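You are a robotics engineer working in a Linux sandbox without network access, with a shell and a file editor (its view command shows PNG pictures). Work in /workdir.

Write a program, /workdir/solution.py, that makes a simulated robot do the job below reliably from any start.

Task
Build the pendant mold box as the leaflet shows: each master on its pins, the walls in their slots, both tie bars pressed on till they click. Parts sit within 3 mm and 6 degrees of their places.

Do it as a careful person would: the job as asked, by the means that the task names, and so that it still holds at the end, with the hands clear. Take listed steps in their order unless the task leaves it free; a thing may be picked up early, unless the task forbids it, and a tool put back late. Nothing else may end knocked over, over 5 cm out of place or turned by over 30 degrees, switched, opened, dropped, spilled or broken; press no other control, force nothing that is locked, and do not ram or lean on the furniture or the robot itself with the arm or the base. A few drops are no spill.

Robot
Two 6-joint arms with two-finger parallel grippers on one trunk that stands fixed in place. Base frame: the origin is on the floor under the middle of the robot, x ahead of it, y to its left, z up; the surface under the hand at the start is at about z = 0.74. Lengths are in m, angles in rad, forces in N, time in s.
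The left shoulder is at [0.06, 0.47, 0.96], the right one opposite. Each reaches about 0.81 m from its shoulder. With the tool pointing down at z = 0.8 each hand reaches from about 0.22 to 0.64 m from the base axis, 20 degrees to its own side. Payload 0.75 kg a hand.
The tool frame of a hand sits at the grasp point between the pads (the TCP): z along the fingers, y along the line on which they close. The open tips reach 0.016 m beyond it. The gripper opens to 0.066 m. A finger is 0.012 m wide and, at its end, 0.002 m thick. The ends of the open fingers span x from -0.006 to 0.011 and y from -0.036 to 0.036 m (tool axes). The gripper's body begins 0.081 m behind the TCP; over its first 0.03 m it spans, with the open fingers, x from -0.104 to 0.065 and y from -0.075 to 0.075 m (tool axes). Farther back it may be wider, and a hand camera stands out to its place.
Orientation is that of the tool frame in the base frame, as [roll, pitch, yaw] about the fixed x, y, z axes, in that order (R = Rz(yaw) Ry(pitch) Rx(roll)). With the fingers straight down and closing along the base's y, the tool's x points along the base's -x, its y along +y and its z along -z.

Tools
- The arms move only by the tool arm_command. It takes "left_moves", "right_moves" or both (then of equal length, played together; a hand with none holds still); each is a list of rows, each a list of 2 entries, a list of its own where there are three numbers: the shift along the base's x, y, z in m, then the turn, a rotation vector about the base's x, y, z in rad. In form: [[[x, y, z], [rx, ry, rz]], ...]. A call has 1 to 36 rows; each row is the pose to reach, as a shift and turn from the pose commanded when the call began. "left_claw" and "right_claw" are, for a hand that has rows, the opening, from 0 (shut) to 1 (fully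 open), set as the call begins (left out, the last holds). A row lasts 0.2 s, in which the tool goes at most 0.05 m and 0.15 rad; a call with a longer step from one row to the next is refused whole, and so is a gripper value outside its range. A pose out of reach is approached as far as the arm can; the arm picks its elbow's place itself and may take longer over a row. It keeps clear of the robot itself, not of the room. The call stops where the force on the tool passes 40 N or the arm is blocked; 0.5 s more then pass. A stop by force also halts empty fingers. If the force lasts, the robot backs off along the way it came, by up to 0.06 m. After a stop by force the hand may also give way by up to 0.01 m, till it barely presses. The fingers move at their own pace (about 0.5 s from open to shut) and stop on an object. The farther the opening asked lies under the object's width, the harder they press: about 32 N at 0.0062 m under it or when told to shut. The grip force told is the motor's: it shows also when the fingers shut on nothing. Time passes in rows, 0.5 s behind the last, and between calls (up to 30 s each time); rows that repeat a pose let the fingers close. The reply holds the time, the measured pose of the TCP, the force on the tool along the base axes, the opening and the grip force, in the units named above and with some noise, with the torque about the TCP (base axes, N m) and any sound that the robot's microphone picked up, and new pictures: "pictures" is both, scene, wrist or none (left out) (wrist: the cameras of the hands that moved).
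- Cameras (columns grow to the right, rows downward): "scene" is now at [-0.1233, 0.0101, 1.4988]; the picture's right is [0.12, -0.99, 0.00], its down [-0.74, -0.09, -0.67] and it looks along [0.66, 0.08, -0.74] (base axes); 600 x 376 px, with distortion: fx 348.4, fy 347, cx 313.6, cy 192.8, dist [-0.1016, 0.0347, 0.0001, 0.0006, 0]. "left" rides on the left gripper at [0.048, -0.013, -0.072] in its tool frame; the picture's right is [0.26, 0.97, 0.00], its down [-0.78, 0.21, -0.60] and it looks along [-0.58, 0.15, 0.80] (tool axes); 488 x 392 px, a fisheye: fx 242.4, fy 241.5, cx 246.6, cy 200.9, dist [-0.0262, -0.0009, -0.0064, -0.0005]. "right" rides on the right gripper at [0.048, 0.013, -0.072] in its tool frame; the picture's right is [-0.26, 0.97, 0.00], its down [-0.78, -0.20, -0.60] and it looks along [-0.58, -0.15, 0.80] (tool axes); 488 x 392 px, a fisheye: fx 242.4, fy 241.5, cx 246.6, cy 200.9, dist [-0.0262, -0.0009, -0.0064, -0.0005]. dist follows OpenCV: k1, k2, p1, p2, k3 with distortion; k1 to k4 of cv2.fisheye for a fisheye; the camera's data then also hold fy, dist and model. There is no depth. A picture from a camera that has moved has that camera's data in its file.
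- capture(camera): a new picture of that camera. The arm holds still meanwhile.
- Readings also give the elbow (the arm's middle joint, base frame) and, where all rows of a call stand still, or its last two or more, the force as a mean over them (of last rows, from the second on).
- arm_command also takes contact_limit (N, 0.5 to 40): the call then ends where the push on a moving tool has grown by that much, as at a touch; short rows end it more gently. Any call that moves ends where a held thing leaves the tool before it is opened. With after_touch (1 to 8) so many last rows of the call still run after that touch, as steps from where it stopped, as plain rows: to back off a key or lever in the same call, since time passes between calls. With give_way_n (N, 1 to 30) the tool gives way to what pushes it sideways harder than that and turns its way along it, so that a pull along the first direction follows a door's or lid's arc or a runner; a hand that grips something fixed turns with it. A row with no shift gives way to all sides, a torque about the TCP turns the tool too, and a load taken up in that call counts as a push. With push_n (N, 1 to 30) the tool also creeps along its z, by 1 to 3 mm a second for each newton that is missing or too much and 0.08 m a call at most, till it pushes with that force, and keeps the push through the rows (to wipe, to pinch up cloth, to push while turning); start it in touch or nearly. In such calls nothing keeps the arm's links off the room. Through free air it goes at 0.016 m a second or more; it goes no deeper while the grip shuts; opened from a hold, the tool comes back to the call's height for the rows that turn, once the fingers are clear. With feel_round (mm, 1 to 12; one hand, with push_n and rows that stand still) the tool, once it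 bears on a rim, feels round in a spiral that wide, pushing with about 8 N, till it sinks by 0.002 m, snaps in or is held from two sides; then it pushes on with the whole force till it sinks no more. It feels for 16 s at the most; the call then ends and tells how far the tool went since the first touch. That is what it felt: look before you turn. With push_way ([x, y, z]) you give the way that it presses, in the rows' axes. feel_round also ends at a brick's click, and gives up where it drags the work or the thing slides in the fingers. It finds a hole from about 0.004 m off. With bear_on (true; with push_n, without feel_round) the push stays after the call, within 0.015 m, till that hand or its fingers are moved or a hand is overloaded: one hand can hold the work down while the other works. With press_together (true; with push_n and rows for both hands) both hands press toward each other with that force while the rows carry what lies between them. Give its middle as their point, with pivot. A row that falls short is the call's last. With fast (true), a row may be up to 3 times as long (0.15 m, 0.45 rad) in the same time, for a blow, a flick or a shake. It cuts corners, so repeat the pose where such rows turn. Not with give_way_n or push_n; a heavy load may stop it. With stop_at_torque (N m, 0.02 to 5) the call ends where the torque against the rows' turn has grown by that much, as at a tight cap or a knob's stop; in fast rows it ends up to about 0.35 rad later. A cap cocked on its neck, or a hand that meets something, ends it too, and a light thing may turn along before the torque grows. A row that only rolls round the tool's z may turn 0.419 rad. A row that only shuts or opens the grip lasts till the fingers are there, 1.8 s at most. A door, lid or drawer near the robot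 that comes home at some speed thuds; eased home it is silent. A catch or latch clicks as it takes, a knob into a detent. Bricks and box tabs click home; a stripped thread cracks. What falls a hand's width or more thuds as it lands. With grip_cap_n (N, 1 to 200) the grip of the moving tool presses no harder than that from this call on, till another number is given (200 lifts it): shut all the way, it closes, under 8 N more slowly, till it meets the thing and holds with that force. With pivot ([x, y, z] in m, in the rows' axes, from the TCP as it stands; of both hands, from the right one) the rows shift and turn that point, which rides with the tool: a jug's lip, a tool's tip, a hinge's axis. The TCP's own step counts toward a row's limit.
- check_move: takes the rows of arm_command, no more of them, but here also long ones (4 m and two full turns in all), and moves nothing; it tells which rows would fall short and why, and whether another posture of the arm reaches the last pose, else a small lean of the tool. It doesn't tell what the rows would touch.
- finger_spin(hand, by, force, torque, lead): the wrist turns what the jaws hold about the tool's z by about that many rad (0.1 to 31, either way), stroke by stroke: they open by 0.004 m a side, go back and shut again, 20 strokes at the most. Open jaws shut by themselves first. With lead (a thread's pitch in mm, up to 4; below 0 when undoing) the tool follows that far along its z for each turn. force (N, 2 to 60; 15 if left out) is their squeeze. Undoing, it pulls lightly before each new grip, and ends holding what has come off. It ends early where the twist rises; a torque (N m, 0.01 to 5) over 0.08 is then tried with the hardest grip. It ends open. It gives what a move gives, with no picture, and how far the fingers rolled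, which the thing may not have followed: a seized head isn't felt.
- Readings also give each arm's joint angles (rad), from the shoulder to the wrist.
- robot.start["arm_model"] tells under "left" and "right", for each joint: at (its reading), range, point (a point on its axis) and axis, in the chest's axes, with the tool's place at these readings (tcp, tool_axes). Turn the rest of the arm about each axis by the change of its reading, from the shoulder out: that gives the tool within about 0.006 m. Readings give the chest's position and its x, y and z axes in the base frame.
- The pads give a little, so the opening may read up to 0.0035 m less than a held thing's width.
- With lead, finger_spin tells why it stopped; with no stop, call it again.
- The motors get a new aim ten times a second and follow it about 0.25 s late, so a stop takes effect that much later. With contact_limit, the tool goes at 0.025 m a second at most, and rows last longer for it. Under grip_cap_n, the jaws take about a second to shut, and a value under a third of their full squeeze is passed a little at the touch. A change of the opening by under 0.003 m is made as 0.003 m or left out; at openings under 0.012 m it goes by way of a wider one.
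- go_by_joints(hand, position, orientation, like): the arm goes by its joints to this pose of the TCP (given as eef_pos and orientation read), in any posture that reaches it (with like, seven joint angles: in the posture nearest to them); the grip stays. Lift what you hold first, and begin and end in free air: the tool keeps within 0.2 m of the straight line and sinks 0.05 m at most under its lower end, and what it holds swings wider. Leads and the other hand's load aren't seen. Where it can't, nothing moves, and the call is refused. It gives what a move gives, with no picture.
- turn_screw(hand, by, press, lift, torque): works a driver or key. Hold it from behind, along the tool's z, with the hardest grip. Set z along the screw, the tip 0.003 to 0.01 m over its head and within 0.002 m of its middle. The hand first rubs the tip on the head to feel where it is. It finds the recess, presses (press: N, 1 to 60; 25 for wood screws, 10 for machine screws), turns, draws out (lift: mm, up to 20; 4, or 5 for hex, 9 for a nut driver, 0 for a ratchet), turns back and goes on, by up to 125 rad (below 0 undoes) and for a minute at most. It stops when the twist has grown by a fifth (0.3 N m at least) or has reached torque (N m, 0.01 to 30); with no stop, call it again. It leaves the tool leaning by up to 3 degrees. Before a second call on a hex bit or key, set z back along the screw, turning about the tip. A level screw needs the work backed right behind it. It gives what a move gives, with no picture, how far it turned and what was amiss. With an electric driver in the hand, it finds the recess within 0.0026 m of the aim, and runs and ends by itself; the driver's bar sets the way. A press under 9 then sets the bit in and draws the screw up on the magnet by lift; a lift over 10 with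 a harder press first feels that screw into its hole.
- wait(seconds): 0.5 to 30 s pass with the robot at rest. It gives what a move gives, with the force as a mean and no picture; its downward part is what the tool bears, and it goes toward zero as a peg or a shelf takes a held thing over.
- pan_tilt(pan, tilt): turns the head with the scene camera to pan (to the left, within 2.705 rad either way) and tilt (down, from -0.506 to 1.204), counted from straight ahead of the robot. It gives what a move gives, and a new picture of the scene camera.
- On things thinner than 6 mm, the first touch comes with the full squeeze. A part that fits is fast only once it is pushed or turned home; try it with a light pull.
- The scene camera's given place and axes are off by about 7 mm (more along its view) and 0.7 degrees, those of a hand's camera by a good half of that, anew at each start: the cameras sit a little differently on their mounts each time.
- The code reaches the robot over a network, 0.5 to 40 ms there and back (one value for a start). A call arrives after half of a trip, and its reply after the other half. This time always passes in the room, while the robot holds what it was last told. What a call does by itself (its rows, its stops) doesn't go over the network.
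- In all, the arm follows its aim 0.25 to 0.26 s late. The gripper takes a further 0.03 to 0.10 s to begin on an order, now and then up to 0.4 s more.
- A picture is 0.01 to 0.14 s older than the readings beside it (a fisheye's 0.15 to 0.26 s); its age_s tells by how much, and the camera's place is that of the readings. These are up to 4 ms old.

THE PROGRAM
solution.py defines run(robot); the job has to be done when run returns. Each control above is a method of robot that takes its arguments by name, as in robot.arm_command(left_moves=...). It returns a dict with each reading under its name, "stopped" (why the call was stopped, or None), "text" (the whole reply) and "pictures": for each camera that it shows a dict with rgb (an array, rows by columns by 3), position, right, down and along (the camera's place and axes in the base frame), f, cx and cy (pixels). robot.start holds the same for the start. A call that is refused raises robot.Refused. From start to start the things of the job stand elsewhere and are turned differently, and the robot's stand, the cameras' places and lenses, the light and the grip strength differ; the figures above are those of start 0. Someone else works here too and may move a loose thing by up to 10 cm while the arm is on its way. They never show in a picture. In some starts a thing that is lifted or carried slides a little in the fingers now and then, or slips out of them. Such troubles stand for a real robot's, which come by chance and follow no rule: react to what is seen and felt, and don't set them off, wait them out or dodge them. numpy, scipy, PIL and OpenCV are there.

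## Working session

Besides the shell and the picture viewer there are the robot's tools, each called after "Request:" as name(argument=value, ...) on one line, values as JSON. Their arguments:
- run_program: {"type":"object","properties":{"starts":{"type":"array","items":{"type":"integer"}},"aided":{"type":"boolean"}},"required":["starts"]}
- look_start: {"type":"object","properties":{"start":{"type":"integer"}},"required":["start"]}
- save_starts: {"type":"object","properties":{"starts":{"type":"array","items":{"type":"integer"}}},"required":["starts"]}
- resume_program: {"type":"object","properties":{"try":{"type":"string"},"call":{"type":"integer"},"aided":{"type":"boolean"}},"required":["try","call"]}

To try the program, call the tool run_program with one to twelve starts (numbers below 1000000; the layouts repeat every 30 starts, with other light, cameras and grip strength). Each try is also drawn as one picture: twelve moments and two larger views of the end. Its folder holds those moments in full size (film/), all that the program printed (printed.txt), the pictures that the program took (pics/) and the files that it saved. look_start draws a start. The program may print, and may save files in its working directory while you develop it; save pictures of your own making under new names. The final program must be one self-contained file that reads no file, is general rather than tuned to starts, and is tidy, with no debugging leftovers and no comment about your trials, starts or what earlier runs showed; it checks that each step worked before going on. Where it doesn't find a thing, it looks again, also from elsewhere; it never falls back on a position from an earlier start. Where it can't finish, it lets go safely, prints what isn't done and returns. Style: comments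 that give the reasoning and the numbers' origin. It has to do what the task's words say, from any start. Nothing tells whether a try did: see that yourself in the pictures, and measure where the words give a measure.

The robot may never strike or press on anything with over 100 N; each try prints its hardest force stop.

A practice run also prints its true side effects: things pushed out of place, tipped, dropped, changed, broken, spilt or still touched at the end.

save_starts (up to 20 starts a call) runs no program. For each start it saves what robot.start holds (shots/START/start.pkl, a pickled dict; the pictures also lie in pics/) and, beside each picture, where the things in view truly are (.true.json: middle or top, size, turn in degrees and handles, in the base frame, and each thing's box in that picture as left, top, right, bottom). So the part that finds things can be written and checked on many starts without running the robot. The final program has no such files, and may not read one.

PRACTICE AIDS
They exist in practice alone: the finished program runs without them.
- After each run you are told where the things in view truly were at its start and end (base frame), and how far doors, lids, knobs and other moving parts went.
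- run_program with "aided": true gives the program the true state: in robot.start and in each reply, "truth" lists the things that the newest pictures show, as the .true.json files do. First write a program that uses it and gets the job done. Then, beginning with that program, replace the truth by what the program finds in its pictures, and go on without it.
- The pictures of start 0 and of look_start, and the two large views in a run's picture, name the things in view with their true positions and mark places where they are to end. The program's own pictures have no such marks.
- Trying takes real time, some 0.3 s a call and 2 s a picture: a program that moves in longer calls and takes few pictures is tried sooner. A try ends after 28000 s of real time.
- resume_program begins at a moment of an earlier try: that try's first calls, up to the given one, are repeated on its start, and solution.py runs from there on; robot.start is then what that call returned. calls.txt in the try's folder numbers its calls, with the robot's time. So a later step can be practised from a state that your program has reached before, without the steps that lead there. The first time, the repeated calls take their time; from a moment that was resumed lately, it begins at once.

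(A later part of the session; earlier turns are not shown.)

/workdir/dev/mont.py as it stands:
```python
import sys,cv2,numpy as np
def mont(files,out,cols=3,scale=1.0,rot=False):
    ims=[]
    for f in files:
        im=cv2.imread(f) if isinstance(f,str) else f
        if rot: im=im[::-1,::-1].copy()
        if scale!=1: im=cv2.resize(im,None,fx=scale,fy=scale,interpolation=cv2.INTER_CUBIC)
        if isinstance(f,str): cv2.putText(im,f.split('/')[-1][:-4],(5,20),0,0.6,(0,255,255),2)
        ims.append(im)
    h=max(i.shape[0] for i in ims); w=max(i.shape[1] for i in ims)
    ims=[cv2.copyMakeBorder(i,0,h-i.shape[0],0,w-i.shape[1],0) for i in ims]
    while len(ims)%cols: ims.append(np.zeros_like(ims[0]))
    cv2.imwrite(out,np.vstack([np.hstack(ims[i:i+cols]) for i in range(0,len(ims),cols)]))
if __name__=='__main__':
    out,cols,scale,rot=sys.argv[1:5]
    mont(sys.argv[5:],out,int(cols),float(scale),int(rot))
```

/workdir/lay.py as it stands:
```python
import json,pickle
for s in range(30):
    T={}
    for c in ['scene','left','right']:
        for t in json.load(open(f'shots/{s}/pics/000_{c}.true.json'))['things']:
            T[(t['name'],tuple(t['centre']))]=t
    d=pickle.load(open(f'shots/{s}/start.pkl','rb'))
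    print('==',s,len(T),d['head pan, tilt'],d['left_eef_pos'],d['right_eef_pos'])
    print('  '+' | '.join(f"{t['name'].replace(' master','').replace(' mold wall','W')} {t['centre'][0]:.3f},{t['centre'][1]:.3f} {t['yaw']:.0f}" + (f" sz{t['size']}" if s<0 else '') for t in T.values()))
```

View /workdir/v/c.png

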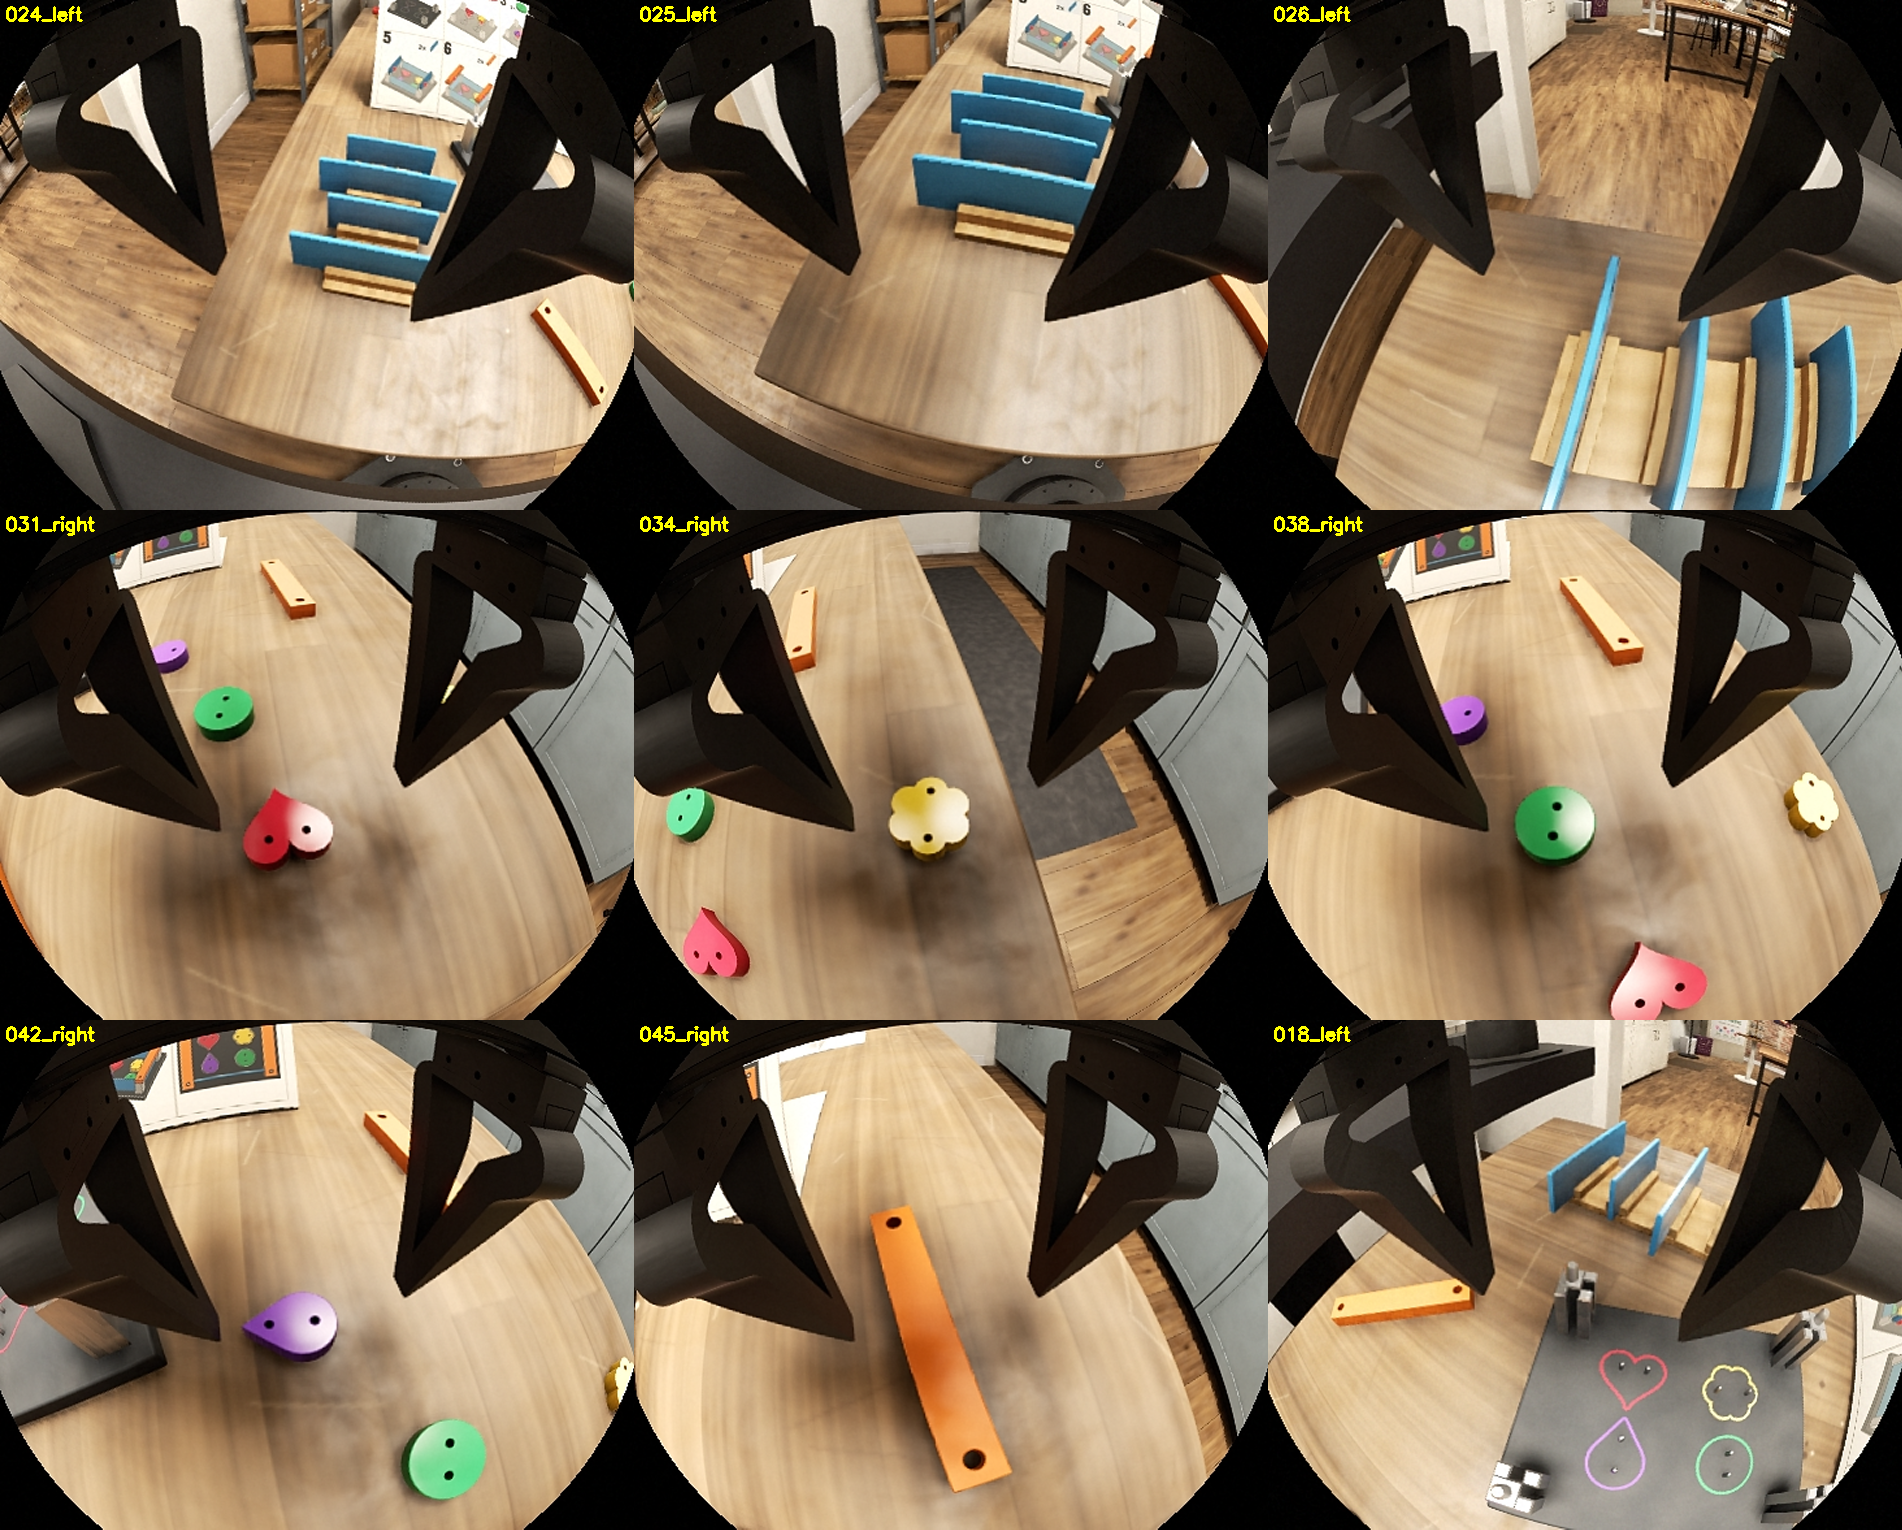

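```bash
cd /workdir
cat > dev/kin.py <<'E'
import numpy as np
from scipy.spatial.transform import Rotation as Rot
def rx(a): c,s=np.cos(a),np.sin(a); return np.array([[1,0,0],[0,c,-s],[0,s,c]])
def ry(a): c,s=np.cos(a),np.sin(a); return np.array([[c,0,s],[0,1,0],[-s,0,c]])
def rz(a): c,s=np.cos(a),np.sin(a); return np.array([[c,-s,0],[s,c,0],[0,0,1]])
def fk_model(m,q7):
    R=np.eye(3);t=np.zeros(3)
    for j in range(7):
        a=np.array(m['axis'][j])
        if not a.any(): continue
        a=a/np.linalg.norm(a);p=np.array(m['point'][j])
        Rj=Rot.from_rotvec(a*(q7[j]-m['at'][j])).as_matrix()
        t=t+R@(p-Rj@p);R=R@Rj
    return R@np.array(m['tcp'])+t+[0,0,0.96],R@np.array(m['tool_axes']).T
SG={'left':-1,'right':1}
def fk(h,q):
    s=SG[h]
    R=rz(s*q[0])@ry(q[1]); p=np.array([0.06,-s*0.47,0.96])+R@[0.06,0,0.3]
    R=R@ry(q[2]); p=p+R@[0,0,0.3]
    R=R@rz(s*q[3])@ry(q[4])@rz(s*q[5])
    return p+R@[0,0,0.2],R
E
python3 - <<'E'
import sys; sys.path.insert(0,'dev')
from kin import *
import pickle
L=pickle.load(open('runs/004_start0/log.pkl','rb'))
S=pickle.load(open('shots/0/start.pkl','rb'))
np.set_printoptions(precision=2,suppress=True)
for h in ('left','right'):
  for r in L[::4]:
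    q7=r[h+'_joint angles'];q=np.delete(q7,2)
    p=np.array(r[h+'_eef_pos']);R=Rot.from_euler('xyz',r[h+'_orientation']).as_matrix()
    p1,R1=fk_model(S['arm_model'][h],q7);p2,R2=fk(h,q)
    print(h,(p1-p)*1000,np.degrees(Rot.from_matrix(R1@R.T).as_rotvec()),(p2-p)*1000,np.degrees(Rot.from_matrix(R2@R.T).as_rotvec()))
print([k for k in L[3]])
E
```

```text
left [-0.14  0.18 -0.77] [0.05 0.02 0.1 ] [ 0.09 -0.2  -1.07] [0.05 0.07 0.05]
left [-0.08  0.34 -0.73] [ 0.03  0.02 -0.  ] [ 0.13  0.06 -1.22] [ 0.03  0.07 -0.06]
left [0.62 0.16 0.32] [-0.03 -0.1   0.1 ] [ 0.86 -0.03 -0.15] [ 0.01 -0.09  0.04]
left [-0.05  0.67 -0.12] [ 0.02  0.06 -0.02] [ 0.16  0.36 -0.63] [ 0.    0.1  -0.07]
left [ 0.18  0.11 -0.23] [ 0.01 -0.    0.02] [ 0.49 -0.18 -0.76] [-0.04 -0.02 -0.03]
left [-0.09  0.19 -0.11] [ 0.04 -0.    0.06] [ 0.36 -0.13 -0.39] [-0.01 -0.    0.01]
left [-0.19 -0.22  0.27] [ 0.1  -0.04 -0.06] [ 0.15 -0.47  0.08] [ 0.1  -0.   -0.12]
left [ 0.11 -0.14  0.08] [-0.04  0.04 -0.06] [ 0.45 -0.39 -0.11] [-0.04  0.08 -0.11]
left [-0.16 -0.02  0.33] [-0.01 -0.06 -0.01] [ 0.18 -0.27  0.14] [-0.01 -0.01 -0.06]
left [-0.36  0.18 -0.17] [-0.01  0.06 -0.06] [-0.02 -0.07 -0.36] [-0.01  0.1  -0.12]
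right [0.01 0.3  0.32] [ 0.1  -0.01 -0.04] [0.32 0.47 0.15] [0.1  0.05 0.01]
right [-0.05  0.31  0.45] [ 0.04 -0.12  0.08] [0.25 0.47 0.28] [ 0.04 -0.07  0.12]
right [0.08 0.22 0.06] [ 0.02 -0.07  0.02] [ 0.38  0.38 -0.11] [ 0.01 -0.02  0.06]
right [-0.17  0.14  0.21] [ 0.02 -0.07  0.08] [0.14 0.31 0.04] [ 0.01 -0.02  0.12]
right [-0.07  0.34  0.11] [ 0.02 -0.07  0.08] [ 0.24  0.51 -0.06] [ 0.01 -0.02  0.12]
right [0.1  0.03 0.55] [ 0.07 -0.06 -0.04] [0.41 0.19 0.38] [ 0.06 -0.01  0.01]
right [0.27 0.31 0.13] [-0.04 -0.09 -0.01] [ 0.42  0.58 -0.33] [-0.05 -0.03  0.03]
right [-0.04  0.28  0.51] [ 0.01  0.   -0.01] [ 0.12  0.5  -0.05] [0.   0.05 0.03]
right [-0.09  0.17  0.39] [ 0.1  -0.07  0.01] [-0.01  0.28 -0.32] [ 0.09 -0.02  0.06]
right [-0.26 -0.2   0.15] [-0.02  0.01 -0.08] [-0.18 -0.15 -0.59] [-0.02  0.07 -0.04]
['stopped', 'text', 'time', 'left_eef_pos', 'left_orientation', 'left_wrist_force', 'left_wrist_torque', 'left_finger_gap', 'left_gripper_force', 'left_joint angles', 'left_elbow', 'right_eef_pos', 'right_orientation', 'right_wrist_force', 'right_wrist_torque', 'right_finger_gap', 'right_gripper_force', 'right_joint angles', 'right_elbow', "left joints allow a turn about the tool's z of", 'chest position', 'chest axes', 'head pan, tilt', 'truth', 'pictures']
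```

```bash
cd /workdir; cat >> dev/kin.py <<'E'
UP=np.hypot(.3,.06); OFF=np.arctan2(.06,.3)
def ik(h,p,R,near=None):
    s=SG[h]
    w=np.array(p)-R[:,2]*0.2-[0.06,-s*0.47,0.96]
    d=np.linalg.norm(w)
    c=(d*d-UP*UP-.09)/(2*UP*.3)
    if abs(c)>1: return None
    e=np.arccos(c)
    a=np.arctan2(w[1],w[0])
    q1=np.arctan2(np.hypot(w[0],w[1]),w[2])-np.arctan2(.3*np.sin(e),UP+.3*np.cos(e))-OFF
    q2=e+OFF
    W=(rz(a)@ry(q1+q2)).T@R
    q4=np.arccos(np.clip(W[2,2],-1,1))
    q3=np.arctan2(W[1,2],W[0,2]); q5=np.arctan2(W[2,1],-W[2,0])
    return np.array([s*a,q1,q2,s*q3,q4,s*q5])
def down(yaw):
    return Rot.from_euler('xyz',[np.pi,0,np.pi+yaw]).as_matrix()
E
cat > dev/base_explore.py <<'E'
import pickle
class Bot:
    def __init__(s,robot):
        s.r=robot; s.last=robot.start; s.log=[]
        s.cmd={h:(s.meas(h)[0],down(0)) for h in ('left','right')}
    def meas(s,h):
        return np.array(s.last[h+'_eef_pos']),Rot.from_euler('xyz',s.last[h+'_orientation']).as_matrix()
    def go(s,h,p,R,step=0.04,hold=1,tag='',quiet=False,**kw):
        p0,R0=s.cmd[h]
        q=ik(h,p,R)
        if q is None or q[2]<0.36 or abs(q[5])>3.0:
            print('unreachable',p,q); return None
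        d=np.array(p)-p0; w=Rot.from_matrix(R@R0.T).as_rotvec()
        n=int(max(1,np.ceil(np.linalg.norm(d)/step),np.ceil(np.linalg.norm(w)/0.13)))
        rows=[[list(d*k/n),list(w*k/n)] for k in range(1,n+1)]+[[list(d),list(w)]]*hold
        s.last=s.r.arm_command(**{h+'_moves':rows},**kw)
        s.cmd[h]=(np.array(p,float),R)
        return s.note(h,tag,quiet)
    def note(s,h,tag='',quiet=False):
        p,R=s.cmd[h]
        pm,Rm=s.meas(h)
        if not quiet: print(h,tag,'t',s.last['time'],'err',np.round((pm-p)*1000,1),np.round(np.degrees(Rot.from_matrix(Rm@R.T).as_rotvec()),2),s.last['stopped'],s.last[h+'_wrist_force'],s.last[h+'_finger_gap'],[l for l in s.last['text'].split('\n') if 'reach' in l or 'sound' in l])
        s.log.append(dict(s.last,cmd=s.cmd[h],hand=h,tag=tag))
        return s.last
    def save(s):
        pickle.dump(s.log,open('log.pkl','wb'))
E
cat dev/kin.py dev/base_explore.py > solution.py; cat >> solution.py <<'E'
def run(robot):
    b=Bot(robot)
    T={t['name']:t for t in robot.start['truth']}
    c=np.array(T['mold box base']['centre']); yaw=np.radians(T['mold box base']['yaw'])
    b.go('right',[0.3,-0.35,1.0],down(0))
    h='left'
    b.go(h,[0.40,0.12,0.90],down(0))
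    q0=ik(h,*b.cmd[h])
    for j in range(6):
        for k in [1,2,3,4,5,6,5,4,3,2,1,0,-1,-2,-3,-4,-5,-6,-5,-4,-3,-2,-1,0]:
            q=q0.copy(); q[j]+=k*0.006
            b.go(h,*fk(h,q),hold=0,tag=f'j{j}',quiet=True)
    for k in range(2):
        b.go(h,[0.40,0.12,0.90+(0.05 if k==0 else -0.03)],down(0))
        b.go(h,[0.40,0.12,0.90],down(0),hold=0,tag='creep')
        for t in (0.5,0.5,1,3,10):
            b.last=robot.wait(seconds=t); b.note(h,'creep')
    for a in (0,45,90,45,0,-45,-90,-135,-180):
        R=down(np.radians(a))
        b.go(h,[c[0],c[1],0.90],R)
        b.go(h,[c[0],c[1],0.88]+R[:,0]*0.03,R,pictures='wrist',tag='base')
        b.go(h,[c[0],c[1],0.845]+R[:,0]*0.05,R,pictures='wrist',tag='base')
    b.go(h,[0.42,0.1,0.92],down(-1.5))
    b.go(h,[0.42,0.1,0.92],down(0))
    for cl in (0.75,0.5,0.3,0.1,0):
        b.go(h,[0.42,0.1,0.92],down(0),hold=4,left_claw=cl,pictures='wrist',tag='fing')
    b.save()
E
```

```text
(no output)
```

Request:
run_program(starts=[16], aided=true)

```text
start 16: the program ran to its end; ended at 200 s after 194 calls; force stops 0; side effects: none; picture: runs/005_start16/film.png
truly, at the start (base frame, m): mold box base middle [0.347, 0.072, 0.776], turned 179.0 degrees; heart master middle [0.197, 0.178, 0.746], turned 90.0 degrees; flower master middle [0.383, -0.166, 0.746], turned 161.0 degrees; teardrop master middle [0.232, -0.053, 0.746], turned -110.0 degrees; disc master middle [0.246, -0.167, 0.746], turned 56.0 degrees; long mold wall middle [0.309, 0.238, 0.77], turned -87.0 degrees; short mold wall middle [0.359, 0.241, 0.77], turned -87.0 degrees; long mold wall middle [0.409, 0.243, 0.77], turned -87.0 degrees; short mold wall middle [0.459, 0.246, 0.77], turned -87.0 degrees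; tie bar middle [0.493, -0.195, 0.747], turned -149.0 degrees; tie bar middle [0.506, 0.09, 0.747], turned -150.0 degrees; wall rack middle [0.384, 0.242, 0.749], turned -87.0 degrees; pendant mold box leaflet middle [0.71, 0.041, 0.873], turned -85.0 degrees
truly, at the end (base frame, m): mold box base middle [0.347, 0.072, 0.776], turned 179.0 degrees; heart master middle [0.197, 0.178, 0.746], turned 90.0 degrees; flower master middle [0.383, -0.166, 0.746], turned 161.0 degrees; teardrop master middle [0.232, -0.053, 0.746], turned -110.0 degrees; disc master middle [0.246, -0.167, 0.746], turned 56.0 degrees; long mold wall middle [0.309, 0.238, 0.77], turned -87.0 degrees; short mold wall middle [0.359, 0.241, 0.77], turned -87.0 degrees; long mold wall middle [0.409, 0.243, 0.77], turned -87.0 degrees; short mold wall middle [0.459, 0.246, 0.77], turned -87.0 degrees; tie bar middle [0.493, -0.195, 0.747], turned -149.0 degrees; tie bar middle [0.506, 0.09, 0.747], turned -150.0 degrees; wall rack middle [0.384, 0.242, 0.749], turned -87.0 degrees; pendant mold box leaflet middle [0.71, 0.041, 0.873], turned -85.0 degrees
   3.4 -13.4] [ 2.53  1.56 -0.89] None [-1.1, 0.1, -1.2] 0.0661 []
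left base t 158.6 err [-0.5  4.9 -1.6] [ 1.43  0.72 -0.4 ] None [-2.7, 3.8, 0.2] 0.0661 []
left base t 159.7 err [-0.7  6.1 -1.2] [ 1.38  0.61 -0.12] None [-1.6, 2.1, 0.9] 0.0661 []
left  t 161.8 err [-2.5 -1.4 -9. ] [ 1.61  1.2  -0.27] None [3.2, -2.8, -0.6] 0.0661 []
left base t 162.7 err [ 0.3 -0.1  3.3] [ 0.51  0.35 -0.39] None [-0.2, -0.2, 1.3] 0.0661 []
left base t 163.9 err [2.1 2.1 2.7] [ 0.55  0.47 -0.16] None [0.8, -0.6, 1.2] 0.0661 []
left  t 166.0 err [ -4.    3.4 -14.4] [ 2.1   1.6  -0.12] None [0.5, -0.7, -1.5] 0.0661 []
left base t 166.9 err [ 2.1  3.1 -8.4] [ 1.58  1.09 -0.22] None [2.5, -2.8, -0.3] 0.0661 []
left base t 168.1 err [3.7 2.1 0. ] [ 0.84  0.51 -0.1 ] None [-0.1, 0.1, 1.0] 0.0661 []
left  t 170.2 err [-4.2  1.3 -0.7] [ 1.08  0.62 -0.01] None [-3.1, 3.4, -0.4] 0.0661 []
left base t 171.1 err [ 1.1  2.  -7.4] [ 1.81  1.19 -0.02] None [2.1, -2.1, -0.4] 0.0661 []
left base t 172.2 err [ 1.2  4.4 -6.4] [1.6  1.07 0.1 ] None [2.9, -2.3, -1.3] 0.0661 []
left  t 174.3 err [-3.6  1.6 -0.6] [0.8  0.61 0.02] None [-2.3, 2.6, -0.7] 0.0661 []
left base t 175.3 err [-2.   1.5 -7.9] [1.49 1.41 0.03] None [1.9, -3.9, -0.8] 0.0661 []
left base t 176.4 err [-3.7  1.5 -5. ] [ 1.38  1.29 -0.03] None [2.0, -2.8, -1.7] 0.0661 []
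left  t 178.5 err [1.9 4.2 0.2] [1.23 1.   0.72] None [-1.0, 2.5, -0.1] 0.0661 []
left base t 179.5 err [0.8 0.7 4.1] [0.71 0.71 0.21] None [0.0, -0.6, 2.1] 0.0661 []
left base t 180.6 err [-1.3 -0.2  4.8] [ 0.71  0.71 -0.08] None [0.7, 0.1, 1.0] 0.0661 []
left  t 182.7 err [ -0.4   6.7 -13.8] [2.09 1.84 0.48] None [1.3, -0.2, -1.0] 0.0661 []
left base t 183.6 err [-2.3  4.9 -0.7] [1.06 1.09 0.22] None [-3.1, 2.3, 0.6] 0.0661 []
left base t 184.8 err [-4.   2.6 -1. ] [ 1.12  1.09 -0.01] None [-2.0, 2.7, -0.7] 0.0661 []
left  t 188.1 err [ -5.1   1.1 -16.4] [ 1.88  2.05 -0.8 ] None [-1.0, -0.1, -2.2] 0.0661 []
left  t 191.2 err [ -2.8   0.7 -11.6] [ 1.71  1.59 -0.92] None [2.3, -1.7, -0.5] 0.0661 []
left fing t 192.9 err [ -2.2   0.1 -11.2] [ 1.47  1.37 -0.45] None [3.5, -3.9, -0.6] 0.0499 []
left fing t 194.7 err [ -2.5   0.5 -10.9] [ 1.53  1.48 -0.4 ] None [0.5, -0.9, -0.5] 0.0331 []
left fing t 196.4 err [ -2.7   0.7 -10.7] [ 1.58  1.49 -0.28] None [1.4, -0.7, -2.0] 0.02 []
left fing t 198.1 err [ -3.2   1.4 -10. ] [ 1.81  1.71 -0.35] None [0.5, 0.8, -0.7] 0.0061 []
left fing t 199.8 err [ -2.3   0.7 -10.4] [ 1.53  1.43 -0.34] None [1.8, -1.8, -0.6] 0.0 []
```

```bash
cd /workdir; python3 -c "import matplotlib; print(matplotlib.__version__)"; python3 -c "import numba"; python3 -c "import mujoco"; which gcc g++; python3 - <<'E'
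import sys; sys.path.insert(0,'dev')
from kin import *
import pickle
L=pickle.load(open('runs/005_start16/log.pkl','rb'))
np.set_printoptions(precision=1,suppress=True,linewidth=200)
def qm(r,h='left'): return ik(h,np.array(r[h+'_eef_pos']),Rot.from_euler('xyz',r[h+'_orientation']).as_matrix())
q0=ik('left',*L[1]['cmd'])
print(q0*1000)
for j in range(6):
    print('j',j)
    print(np.array([(ik('left',*r['cmd'])-q0)[j]*1000 for r in L if r['tag']==f'j{j}']))
    print(np.array([(qm(r)-q0)[j]*1000 for r in L if r['tag']==f'j{j}']))
for r in L:
    if r['tag']=='creep': print(r['time'],(qm(r)-q0)*1000,r['left_wrist_force'])
for r in L[30:50]:
    print(r['time'],(qm(r)-q0)*1000,r['left_wrist_force'])
E
```

```text
[ 799.9  522.8 1352.7   -0.  1266.2  799.9]
j 0
[  6.  12.  18.  24.  30.  36.  30.  24.  18.  12.   6.   0.  -6. -12. -18. -24. -30. -36. -30. -24. -18. -12.  -6.   0.]
[  1.1   6.8  11.2  16.6  23.1  29.3  29.9  29.2  22.9  16.9  12.    7.1   2.8  -4.5 -12.1 -17.9 -27.3 -30.  -30.6 -30.6 -24.6 -18.1 -14.   -5.4]
j 1
[  6.  12.  18.  24.  30.  36.  30.  24.  18.  12.   6.   0.  -6. -12. -18. -24. -30. -36. -30. -24. -18. -12.  -6.   0.]
[ 9.1 11.2 20.1 23.5 27.6 38.4 38.5 38.8 37.4 37.5 37.7 28.7 26.5 16.9 10.8  7.9  0.5 -7.6 -9.4 -7.7 -8.4 -7.8 -4.   1.1]
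j 2
[  6.  12.  18.  24.  30.  36.  30.  24.  18.  12.   6.   0.  -6. -12. -18. -24. -30. -36. -30. -24. -18. -12.  -6.   0.]
[ -9.4  -7.9   6.4  14.7  17.3  16.3  17.3  17.6  11.2  10.5   7.5  -3.   -6.4 -14.5 -21.7 -25.4 -33.  -45.4 -44.6 -37.7 -38.4 -25.2 -20.8 -14.6]
j 3
[  6.  12.  18.  24.  30.  36.  30.  24.  18.  12.   6.  -0.  -6. -12. -18. -24. -30. -36. -30. -24. -18. -12.  -6.  -0.]
[  4.2   9.4  13.1  21.4  26.6  31.   32.5  28.   23.6  16.9   6.6   4.3  -1.6  -7.5 -17.2 -23.1 -23.2 -33.6 -33.6 -28.3 -18.  -12.8 -12.8  -1. ]
j 4
[  6.  12.  18.  24.  30.  36.  30.  24.  18.  12.   6.   0.  -6. -12. -18. -24. -30. -36. -30. -24. -18. -12.  -6.   0.]
[ 33.5  27.9  37.   46.5  45.9  54.1  56.5  43.5  43.5  32.2  32.   20.9  23.3  13.5  13.9   6.8  -6.8  -5.4  -5.  -10.7   3.6  10.   12.7  17.2]
j 5
[  6.  12.  18.  24.  30.  36.  30.  24.  18.  12.   6.   0.  -6. -12. -18. -24. -30. -36. -30. -24. -18. -12.  -6.   0.]
[ -1.    5.    9.9  16.8  22.8  24.2  26.1  25.4  23.   12.7  12.7  -3.6  -3.6  -8.1 -13.1 -16.5 -27.9 -27.9 -28.4 -28.6 -28.  -20.6 -16.8 -10. ]
111.4 [ -0.9   1.5 -18.6   0.4  26.7  -5.6] [0.7, -0.2, 0.9]
112.4 [ -0.6   2.4 -17.2   0.4  24.5  -5.3] [0.3, -0.3, 1.1]
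113.4 [ -0.6   2.1 -16.1   0.4  23.6  -5.3] [-0.3, 0.4, 0.4]
114.9 [ -0.6   3.4 -15.5  -0.3  23.8  -5.1] [0.7, -0.3, 0.5]
118.4 [ -0.7   3.7 -14.2   1.9  24.4  -6.9] [0.4, 0.1, 0.7]
128.9 [  1.3   5.2 -11.9  -0.3  24.1  -4.3] [0.5, -0.1, 0.1]
130.6 [ 1.  32.9 -4.2  0.1 18.4 -4.2] [-0.1, 0.7, -1.1]
131.6 [ 1.1 32.3 -5.7  0.1 20.5 -4. ] [-0.5, 0.0, -1.9]
132.6 [ 0.8 30.3 -5.4  0.8 20.1 -4.5] [-0.2, -0.6, -0.3]
134.1 [ 0.9 28.2 -3.7  0.8 17.6 -4.4] [0.3, 0.0, -1.3]
137.6 [-0.2 27.3 -5.6  2.2 19.  -5.8] [0.7, -0.7, -0.4]
148.1 [ -0.3  25.5 -10.3   1.4  20.6  -5.6] [0.7, -0.8, -1.6]
25.3 [-5.3 27.6 -7.1 -0.7 14.5 -1.8] [-0.6, -0.1, 2.3]
26.0 [ -5.1  38.4 -10.5  -0.5  22.8  -2. ] [-0.4, 0.6, -0.3]
26.8 [ -4.8  38.5 -10.4  -0.6  19.7  -3.5] [1.1, -0.1, 0.4]
27.5 [ -4.9  38.8 -10.7  -0.5  25.4  -1.9] [-0.7, 0.2, 0.1]
28.2 [-4.8 37.4 -8.9 -0.5 22.  -1.7] [-0.2, 0.0, -0.5]
28.9 [-4.7 37.5 -9.4 -0.4 29.6 -1.8] [0.3, 1.4, -1.4]
29.6 [ -4.8  37.7 -12.9  -0.4  31.5  -1.9] [-0.2, -0.4, -1.3]
30.4 [ -5.5  28.7 -15.3   0.7  18.8  -4.3] [2.3, -1.4, -0.1]
31.1 [ -4.3  26.5 -12.4  -1.5  21.8  -2.6] [1.8, -1.3, -1.5]
31.8 [ -4.6  16.9 -14.   -0.1  24.4  -3.1] [2.6, -2.3, -0.3]
32.5 [ -4.8  10.8 -15.5  -0.2  22.1  -3.2] [1.9, -2.6, -0.1]
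33.2 [ -5.    7.9 -14.4  -0.2  23.9  -3.4] [1.6, -1.4, 0.0]
34.0 [ -3.6   0.5 -14.4  -1.   24.9  -1.8] [1.8, -2.1, -0.5]
34.7 [ -3.7  -7.6 -14.6  -1.8  21.1  -1.6] [2.9, -2.8, -0.1]
35.7 [-4.3 -9.4 -8.8  0.4 27.8 -4.8] [-0.3, 1.4, -1.2]
36.4 [ -4.3  -7.7 -10.9   0.4  24.   -3.8] [-0.8, -0.6, 0.0]
37.1 [-3.6 -8.4 -9.7 -1.1 22.1 -2.7] [-1.7, 1.2, -0.2]
38.0 [ -4.2  -7.8 -10.2   0.3  20.5  -3.7] [-1.7, 1.4, -0.6]
38.7 [ -3.9  -4.  -10.3  -0.3  21.8  -3.2] [-1.0, 1.3, 0.3]
39.4 [ -3.9   1.1 -10.1   0.4  21.5  -3.7] [-0.1, 0.7, 0.6]Traceback (most recent call last):
  File "<string>", line 1, in <module>
    import matplotlib; print(matplotlib.__version__)
    ^^^^^^^^^^^^^^^^^
ModuleNotFoundError: No module named 'matplotlib'
Traceback (most recent call last):
  File "<string>", line 1, in <module>
    import numba
ModuleNotFoundError: No module named 'numba'
which: no gcc in (/usr/local/sbin:/usr/local/bin:/usr/sbin:/usr/bin:/sbin:/bin)
which: no g++ in (/usr/local/sbin:/usr/local/bin:/usr/sbin:/usr/bin:/sbin:/bin)
```

```bash
cd /workdir; python3 - <<'E'
import sys; sys.path.insert(0,'dev')
from kin import *
import pickle
L=pickle.load(open('runs/005_start16/log.pkl','rb'))
np.set_printoptions(precision=4,suppress=True,linewidth=200)
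for r in L[100:112]:
    print(r['time'],r['right_eef_pos'],r['right_orientation'],r['right_joint angles'],r['right_wrist_force'])
for r in L[122:136]+L[146:154]:
    print(r['time'],r['tag'],r['left_eef_pos'],r['left_orientation'],r['left_joint angles'],r['left_wrist_force'])
for r in L:
    if r.get('pictures'):
        P=r['pictures']['left'];p=np.array(r['left_eef_pos']);R=Rot.from_euler('xyz',r['left_orientation']).as_matrix()
        print(R.T@(P['position']-p),R.T@P['right'],R.T@P['along'],P['age_s'])
E
```

```text
76.5 [0.2978, -0.3507, 1.0067] [-3.133, -0.012, -3.135] [0.466, -0.279, 0.0, 2.046, -0.002, 1.391, 0.459] [-0.3, -0.4, 0.3]
77.5 [0.2978, -0.3507, 1.0067] [-3.133, -0.012, -3.135] [0.466, -0.279, 0.0, 2.046, -0.002, 1.391, 0.459] [0.6, -0.8, -0.3]
78.2 [0.2978, -0.3507, 1.0067] [-3.133, -0.012, -3.135] [0.466, -0.279, 0.0, 2.046, -0.002, 1.391, 0.459] [-0.3, -0.1, 0.7]
78.9 [0.2978, -0.3507, 1.0067] [-3.133, -0.012, -3.135] [0.466, -0.279, 0.0, 2.046, -0.002, 1.391, 0.457] [0.1, 0.1, -0.1]
79.6 [0.2978, -0.3507, 1.0067] [-3.133, -0.012, -3.135] [0.466, -0.279, 0.0, 2.046, -0.002, 1.391, 0.457] [-0.2, 0.9, 0.1]
80.3 [0.2978, -0.3507, 1.0071] [-3.133, -0.012, -3.135] [0.466, -0.279, 0.0, 2.046, -0.002, 1.391, 0.457] [0.6, -0.2, -0.5]
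81.1 [0.2978, -0.3507, 1.0071] [-3.133, -0.012, -3.135] [0.466, -0.279, 0.0, 2.046, -0.002, 1.391, 0.457] [0.2, -0.4, -0.2]
81.8 [0.2978, -0.3507, 1.0071] [-3.133, -0.012, -3.135] [0.466, -0.279, 0.0, 2.046, -0.002, 1.391, 0.457] [0.1, 0.8, -0.8]
82.5 [0.2978, -0.3507, 1.0071] [-3.133, -0.012, -3.135] [0.466, -0.279, 0.0, 2.046, -0.002, 1.391, 0.457] [-0.7, 0.5, 0.8]
83.2 [0.2978, -0.3508, 1.0071] [-3.133, -0.012, -3.135] [0.466, -0.279, 0.0, 2.046, -0.002, 1.391, 0.457] [0.9, 0.0, -0.5]
84.0 [0.2978, -0.3508, 1.0071] [-3.133, -0.012, -3.135] [0.466, -0.279, 0.0, 2.046, -0.002, 1.391, 0.457] [0.3, -0.5, -0.9]
84.7 [0.2978, -0.3508, 1.0071] [-3.133, -0.012, -3.135] [0.466, -0.279, 0.0, 2.046, -0.002, 1.391, 0.457] [0.4, 0.1, -0.6]
92.6 j5 [0.3988, 0.1219, 0.8969] [3.126, -0.014, 3.141] [0.799, 0.536, 0.0, 1.344, 0.0, 1.285, 0.798] [-0.9, 1.3, -0.1]
93.3 j5 [0.3988, 0.1219, 0.8969] [3.126, -0.014, -3.136] [0.799, 0.536, 0.0, 1.344, 0.0, 1.285, 0.803] [0.5, 0.6, -0.4]
94.1 j5 [0.3987, 0.122, 0.8969] [3.124, -0.016, -3.131] [0.799, 0.536, 0.0, 1.344, 0.0, 1.286, 0.808] [-0.2, 0.8, -0.5]
94.8 j5 [0.3985, 0.1222, 0.897] [3.124, -0.016, -3.124] [0.799, 0.536, 0.0, 1.344, 0.0, 1.288, 0.815] [-2.0, 1.9, -0.6]
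95.5 j5 [0.3982, 0.1227, 0.8971] [3.12, -0.017, -3.119] [0.799, 0.536, 0.0, 1.344, 0.0, 1.292, 0.82] [-2.0, 1.5, -1.0]
96.2 j5 [0.3979, 0.123, 0.8972] [3.119, -0.019, -3.117] [0.799, 0.536, 0.0, 1.342, 0.0, 1.293, 0.822] [-1.4, 1.7, 0.2]
97.0 j5 [0.3979, 0.123, 0.8973] [3.119, -0.019, -3.115] [0.799, 0.536, 0.0, 1.342, 0.0, 1.295, 0.824] [-3.0, 1.5, 0.0]
97.8 j5 [0.398, 0.1224, 0.8974] [3.122, -0.019, -3.115] [0.799, 0.536, 0.0, 1.342, 0.002, 1.293, 0.824] [-1.0, 0.5, -0.4]
98.5 j5 [0.3984, 0.1227, 0.8975] [3.121, -0.017, -3.118] [0.799, 0.536, 0.0, 1.34, 0.0, 1.293, 0.822] [-1.6, 1.5, 0.4]
99.2 j5 [0.3981, 0.1229, 0.8975] [3.119, -0.02, -3.128] [0.799, 0.536, 0.0, 1.34, 0.0, 1.295, 0.812] [-2.7, 1.7, 0.5]
100.0 j5 [0.3981, 0.1229, 0.8976] [3.119, -0.02, -3.128] [0.799, 0.536, 0.0, 1.34, 0.0, 1.295, 0.812] [-0.8, 1.3, -0.3]
100.7 j5 [0.398, 0.122, 0.8975] [3.124, -0.021, 3.14] [0.799, 0.536, 0.0, 1.34, 0.003, 1.293, 0.796] [-0.7, 1.1, -0.2]
101.4 j5 [0.398, 0.122, 0.8976] [3.124, -0.021, 3.14] [0.799, 0.536, 0.0, 1.34, 0.003, 1.293, 0.796] [0.4, 0.8, 0.0]
102.1 j5 [0.3989, 0.1219, 0.8976] [3.124, -0.016, 3.134] [0.799, 0.536, 0.0, 1.34, 0.0, 1.29, 0.791] [-0.8, 0.8, -0.8]
110.5  [0.3981, 0.1227, 0.9378] [3.108, -0.033, 3.136] [0.799, 0.513, 0.0, 1.241, 0.0, 1.436, 0.792] [0.7, 1.0, -2.1]
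111.4 creep [0.4002, 0.1203, 0.9046] [3.135, -0.007, 3.137] [0.799, 0.527, 0.0, 1.332, 0.0, 1.295, 0.792] [0.7, -0.2, 0.9]
112.4 creep [0.4001, 0.1202, 0.9038] [3.135, -0.007, 3.137] [0.799, 0.527, 0.0, 1.333, 0.0, 1.292, 0.792] [0.3, -0.3, 1.1]
113.4 creep [0.4, 0.1203, 0.9036] [3.135, -0.007, 3.137] [0.799, 0.527, 0.0, 1.333, 0.0, 1.292, 0.792] [-0.3, 0.4, 0.4]
114.9 creep [0.3999, 0.1206, 0.9028] [3.133, -0.008, 3.137] [0.799, 0.529, 0.0, 1.335, 0.002, 1.292, 0.792] [0.7, -0.3, 0.5]
118.4 creep [0.3993, 0.1207, 0.9023] [3.133, -0.011, 3.136] [0.799, 0.529, 0.0, 1.337, 0.002, 1.292, 0.792] [0.4, 0.1, 0.7]
128.9 creep [0.3984, 0.1208, 0.9009] [3.129, -0.012, 3.136] [0.801, 0.531, 0.0, 1.339, 0.002, 1.29, 0.794] [0.5, -0.1, 0.1]
129.9  [0.3998, 0.1196, 0.8735] [3.135, -0.007, 3.135] [0.801, 0.564, 0.0, 1.377, 0.002, 1.211, 0.792] [-0.5, -0.1, 1.3]
[ 0.0499 -0.0127 -0.0723] [ 0.2562  0.9666 -0.0012] [-0.5763  0.1537  0.8027] 0.218
[ 0.0496 -0.0129 -0.0721] [ 0.2567  0.9665 -0.0002] [-0.5764  0.1532  0.8027] 0.223
[ 0.0492 -0.0117 -0.0721] [ 0.2568  0.9665 -0.0005] [-0.5761  0.1535  0.8029] 0.235
[ 0.0492 -0.0114 -0.0723] [0.2569 0.9664 0.    ] [-0.5765  0.1533  0.8026] 0.22
[ 0.0479 -0.0113 -0.0723] [0.2577 0.9662 0.0003] [-0.5756  0.1533  0.8031] 0.242
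[ 0.0481 -0.0115 -0.0722] [ 0.2569  0.9664 -0.0007] [-0.5769  0.1539  0.8023] 0.237
[ 0.0492 -0.0118 -0.0721] [ 0.2568  0.9664 -0.001 ] [-0.5764  0.154   0.8025] 0.215
[ 0.0493 -0.0116 -0.0722] [0.2561 0.9667 0.0005] [-0.5779  0.1527  0.8018] 0.243
[ 0.0496 -0.0125 -0.0723] [0.2564 0.9665 0.0002] [-0.5764  0.1527  0.8027] 0.232
[ 0.0498 -0.0125 -0.0723] [0.257  0.9664 0.0011] [-0.5761  0.1523  0.8031] 0.227
[ 0.0493 -0.0138 -0.0721] [0.2571 0.9663 0.0012] [-0.5773  0.1526  0.8021] 0.229
[ 0.0495 -0.0137 -0.0723] [0.2561 0.9667 0.0005] [-0.5767  0.1524  0.8025] 0.224
[ 0.0483 -0.0147 -0.0721] [ 0.2571  0.9663 -0.0006] [-0.5767  0.1539  0.8023] 0.235
[ 0.0483 -0.0142 -0.072 ] [0.2555 0.9668 0.0007] [-0.5769  0.1519  0.8027] 0.23
[ 0.0473 -0.0141 -0.0724] [0.2568 0.9665 0.0002] [-0.5762  0.153   0.8028] 0.219
[ 0.0475 -0.0141 -0.0723] [ 0.2573  0.9663 -0.0007] [-0.5764  0.1541  0.8025] 0.214
[ 0.047  -0.0129 -0.0724] [0.2561 0.9666 0.0005] [-0.5765  0.1525  0.8028] 0.216
[ 0.0472 -0.0127 -0.0722] [0.2564 0.9666 0.0005] [-0.5775  0.1527  0.802 ] 0.234
[ 0.0496 -0.0129 -0.0724] [0.2577 0.9663 0.    ] [-0.5759  0.1536  0.8029] 0.234
[ 0.0496 -0.013  -0.0723] [0.2571 0.9664 0.0001] [-0.5767  0.1534  0.8024] 0.218
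[ 0.0496 -0.0125 -0.0725] [ 0.2553  0.9668 -0.0009] [-0.5762  0.1529  0.8029] 0.245
[ 0.0498 -0.0127 -0.0723] [0.2577 0.9662 0.0008] [-0.5768  0.153   0.8024] 0.216
[ 0.0497 -0.0126 -0.0721] [0.2575 0.9662 0.0005] [-0.5766  0.1531  0.8026] 0.233
```

```bash
cd /workdir; P=runs/005_start16/pics; ls $P/*left.png | wc -l; python3 dev/mont.py v/c.png 6 0.65 0 $(ls $P/*left.png | tail -n +2)
```

```text
24
```

View /workdir/v/c.png

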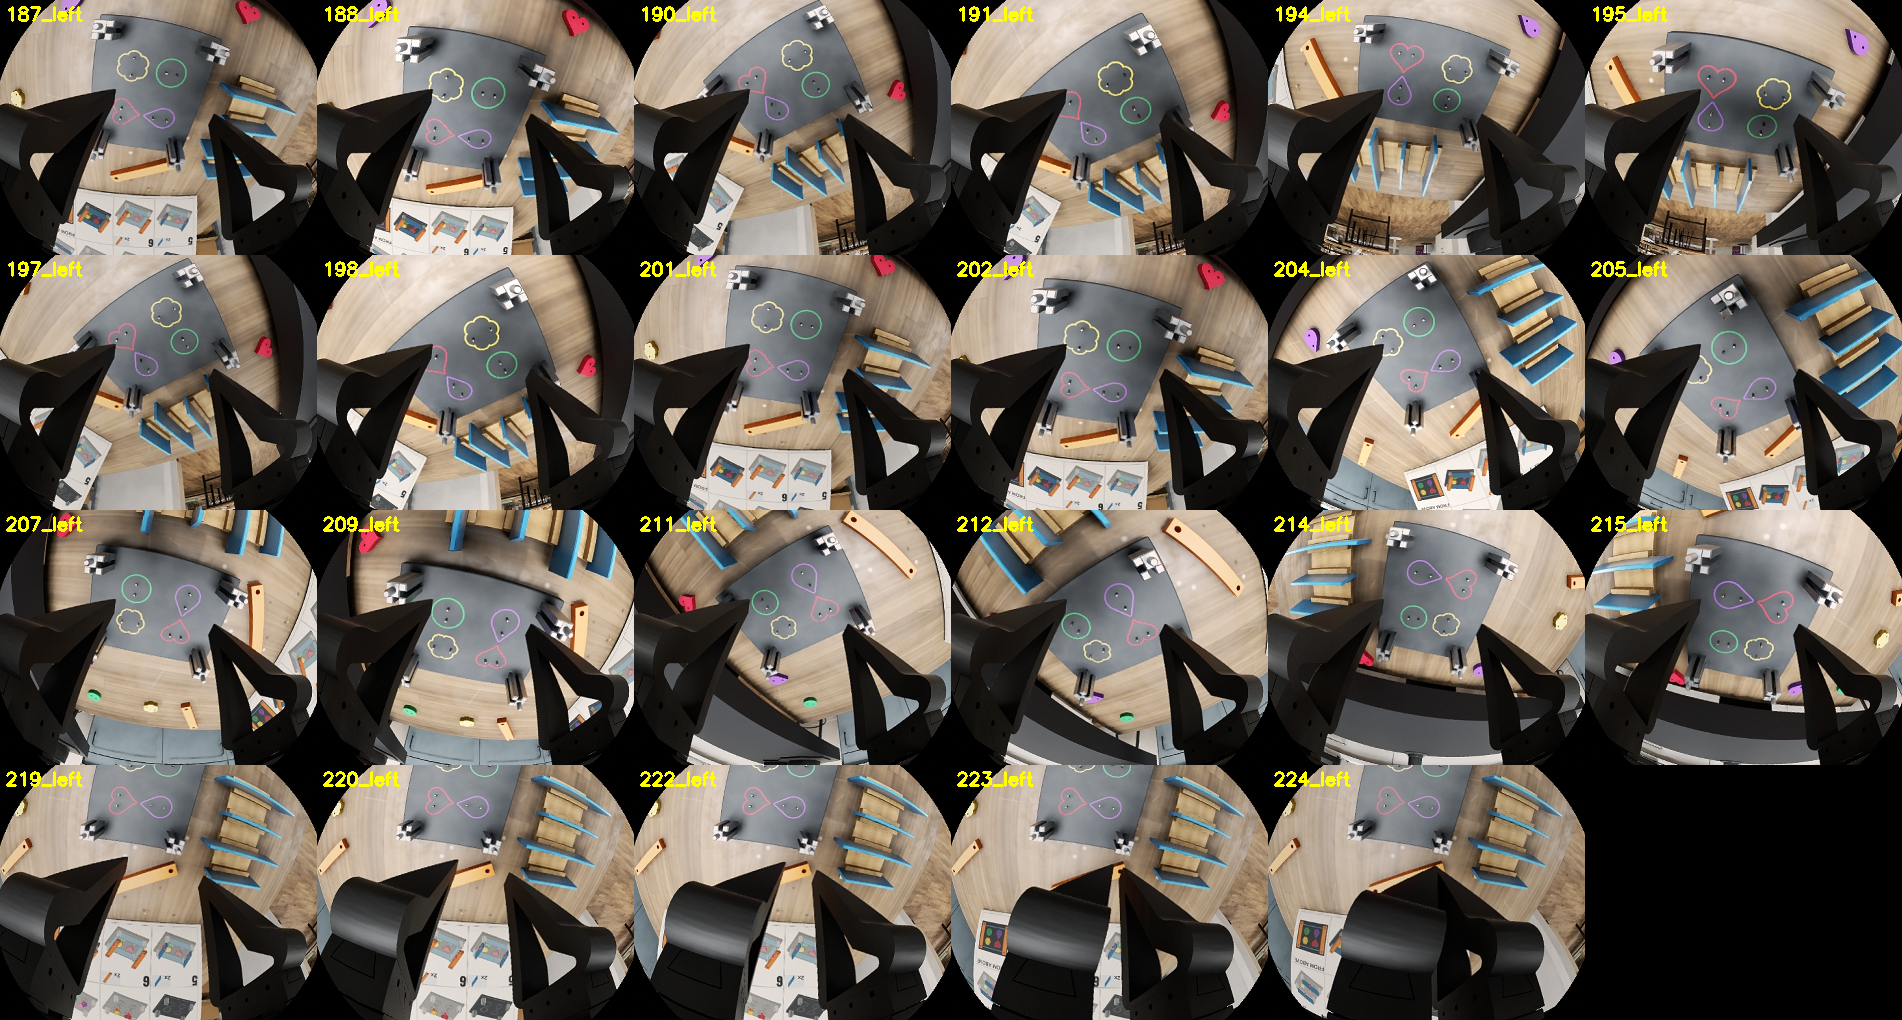

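```bash
cd /workdir; cat > dev/cam.py <<'E'
import numpy as np, cv2
from scipy.spatial.transform import Rotation as Rot
from scipy.ndimage import map_coordinates
def T_(R,p):
    T=np.eye(4);T[:3,:3]=R;T[:3,3]=p;return T
def inv(T): return T_(T[:3,:3].T,-T[:3,:3].T@T[:3,3])
def tf(T,P): return np.asarray(P)@T[:3,:3].T+T[:3,3]
def ex(v): return T_(Rot.from_rotvec(v[3:]).as_matrix(),v[:3])
def lg(T): return np.r_[T[:3,3],Rot.from_matrix(T[:3,:3]).as_rotvec()]
def Tz(x,y,z,yaw): return T_(Rot.from_euler('z',yaw).as_matrix(),[x,y,z])
class Cam:
    def __init__(s,P):
        s.P=P; s.rgb=P['rgb']; s.f=np.array([P['f'],P['fy']]); s.c=np.array([P['cx'],P['cy']]); s.k=np.array(P['dist']); s.fish=P['model']=='fisheye'
        U,_,V=np.linalg.svd(np.c_[P['right'],P['down'],P['along']]); s.T=T_(U@V,P['position'])
    def proj(s,X):
        X=np.asarray(X);k=s.k
        r=np.hypot(X[...,0],X[...,1])+1e-12
        th=np.arctan2(r,X[...,2]);t2=th*th
        d=th*(1+t2*(k[0]+t2*(k[1]+t2*(k[2]+t2*k[3]))))
        return X[...,:2]*(d/r)[...,None]*s.f+s.c
    def ray(s,uv):
        m=(np.asarray(uv,float)-s.c)/s.f;d=np.linalg.norm(m,axis=-1)+1e-12;k=s.k;th=d.copy()
        for _ in range(8):
            t2=th*th;th=d/(1+t2*(k[0]+t2*(k[1]+t2*(k[2]+t2*k[3]))))
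        return np.concatenate([m*(np.sin(th)/d)[...,None],np.cos(th)[...,None]],-1)
    def rect(s,Tco,xr,yr,res,z=0):
        xs=np.arange(xr[0],xr[1],res)+res/2;ys=np.arange(yr[1],yr[0],-res)-res/2
        X,Y=np.meshgrid(xs,ys);uv=s.proj(tf(Tco,np.stack([X,Y,np.full_like(X,z)],-1))).astype(np.float32)
        return cv2.remap(s.rgb,uv[...,0],uv[...,1],cv2.INTER_CUBIC)
E
python3 - <<'E'
import sys; sys.path.insert(0,'dev')
from cam import *; from mont import mont
import pickle
L=[r for r in pickle.load(open('runs/005_start16/log.pkl','rb')) if r['tag']=='base']
B=Tz(.347,.072,.752,np.radians(179))
ims=[]
for r in L:
    c=Cam(r['pictures']['left'])
    im=c.rect(inv(c.T)@B,(-.12,.12),(-.1,.1),.0008)[:,:,::-1].copy()
    cv2.rectangle(im,(31,31),(269,219),(0,0,255),1)
    ims.append(im)
mont(ims,'v/c.png',6)
E
```

```text
(no output)
```

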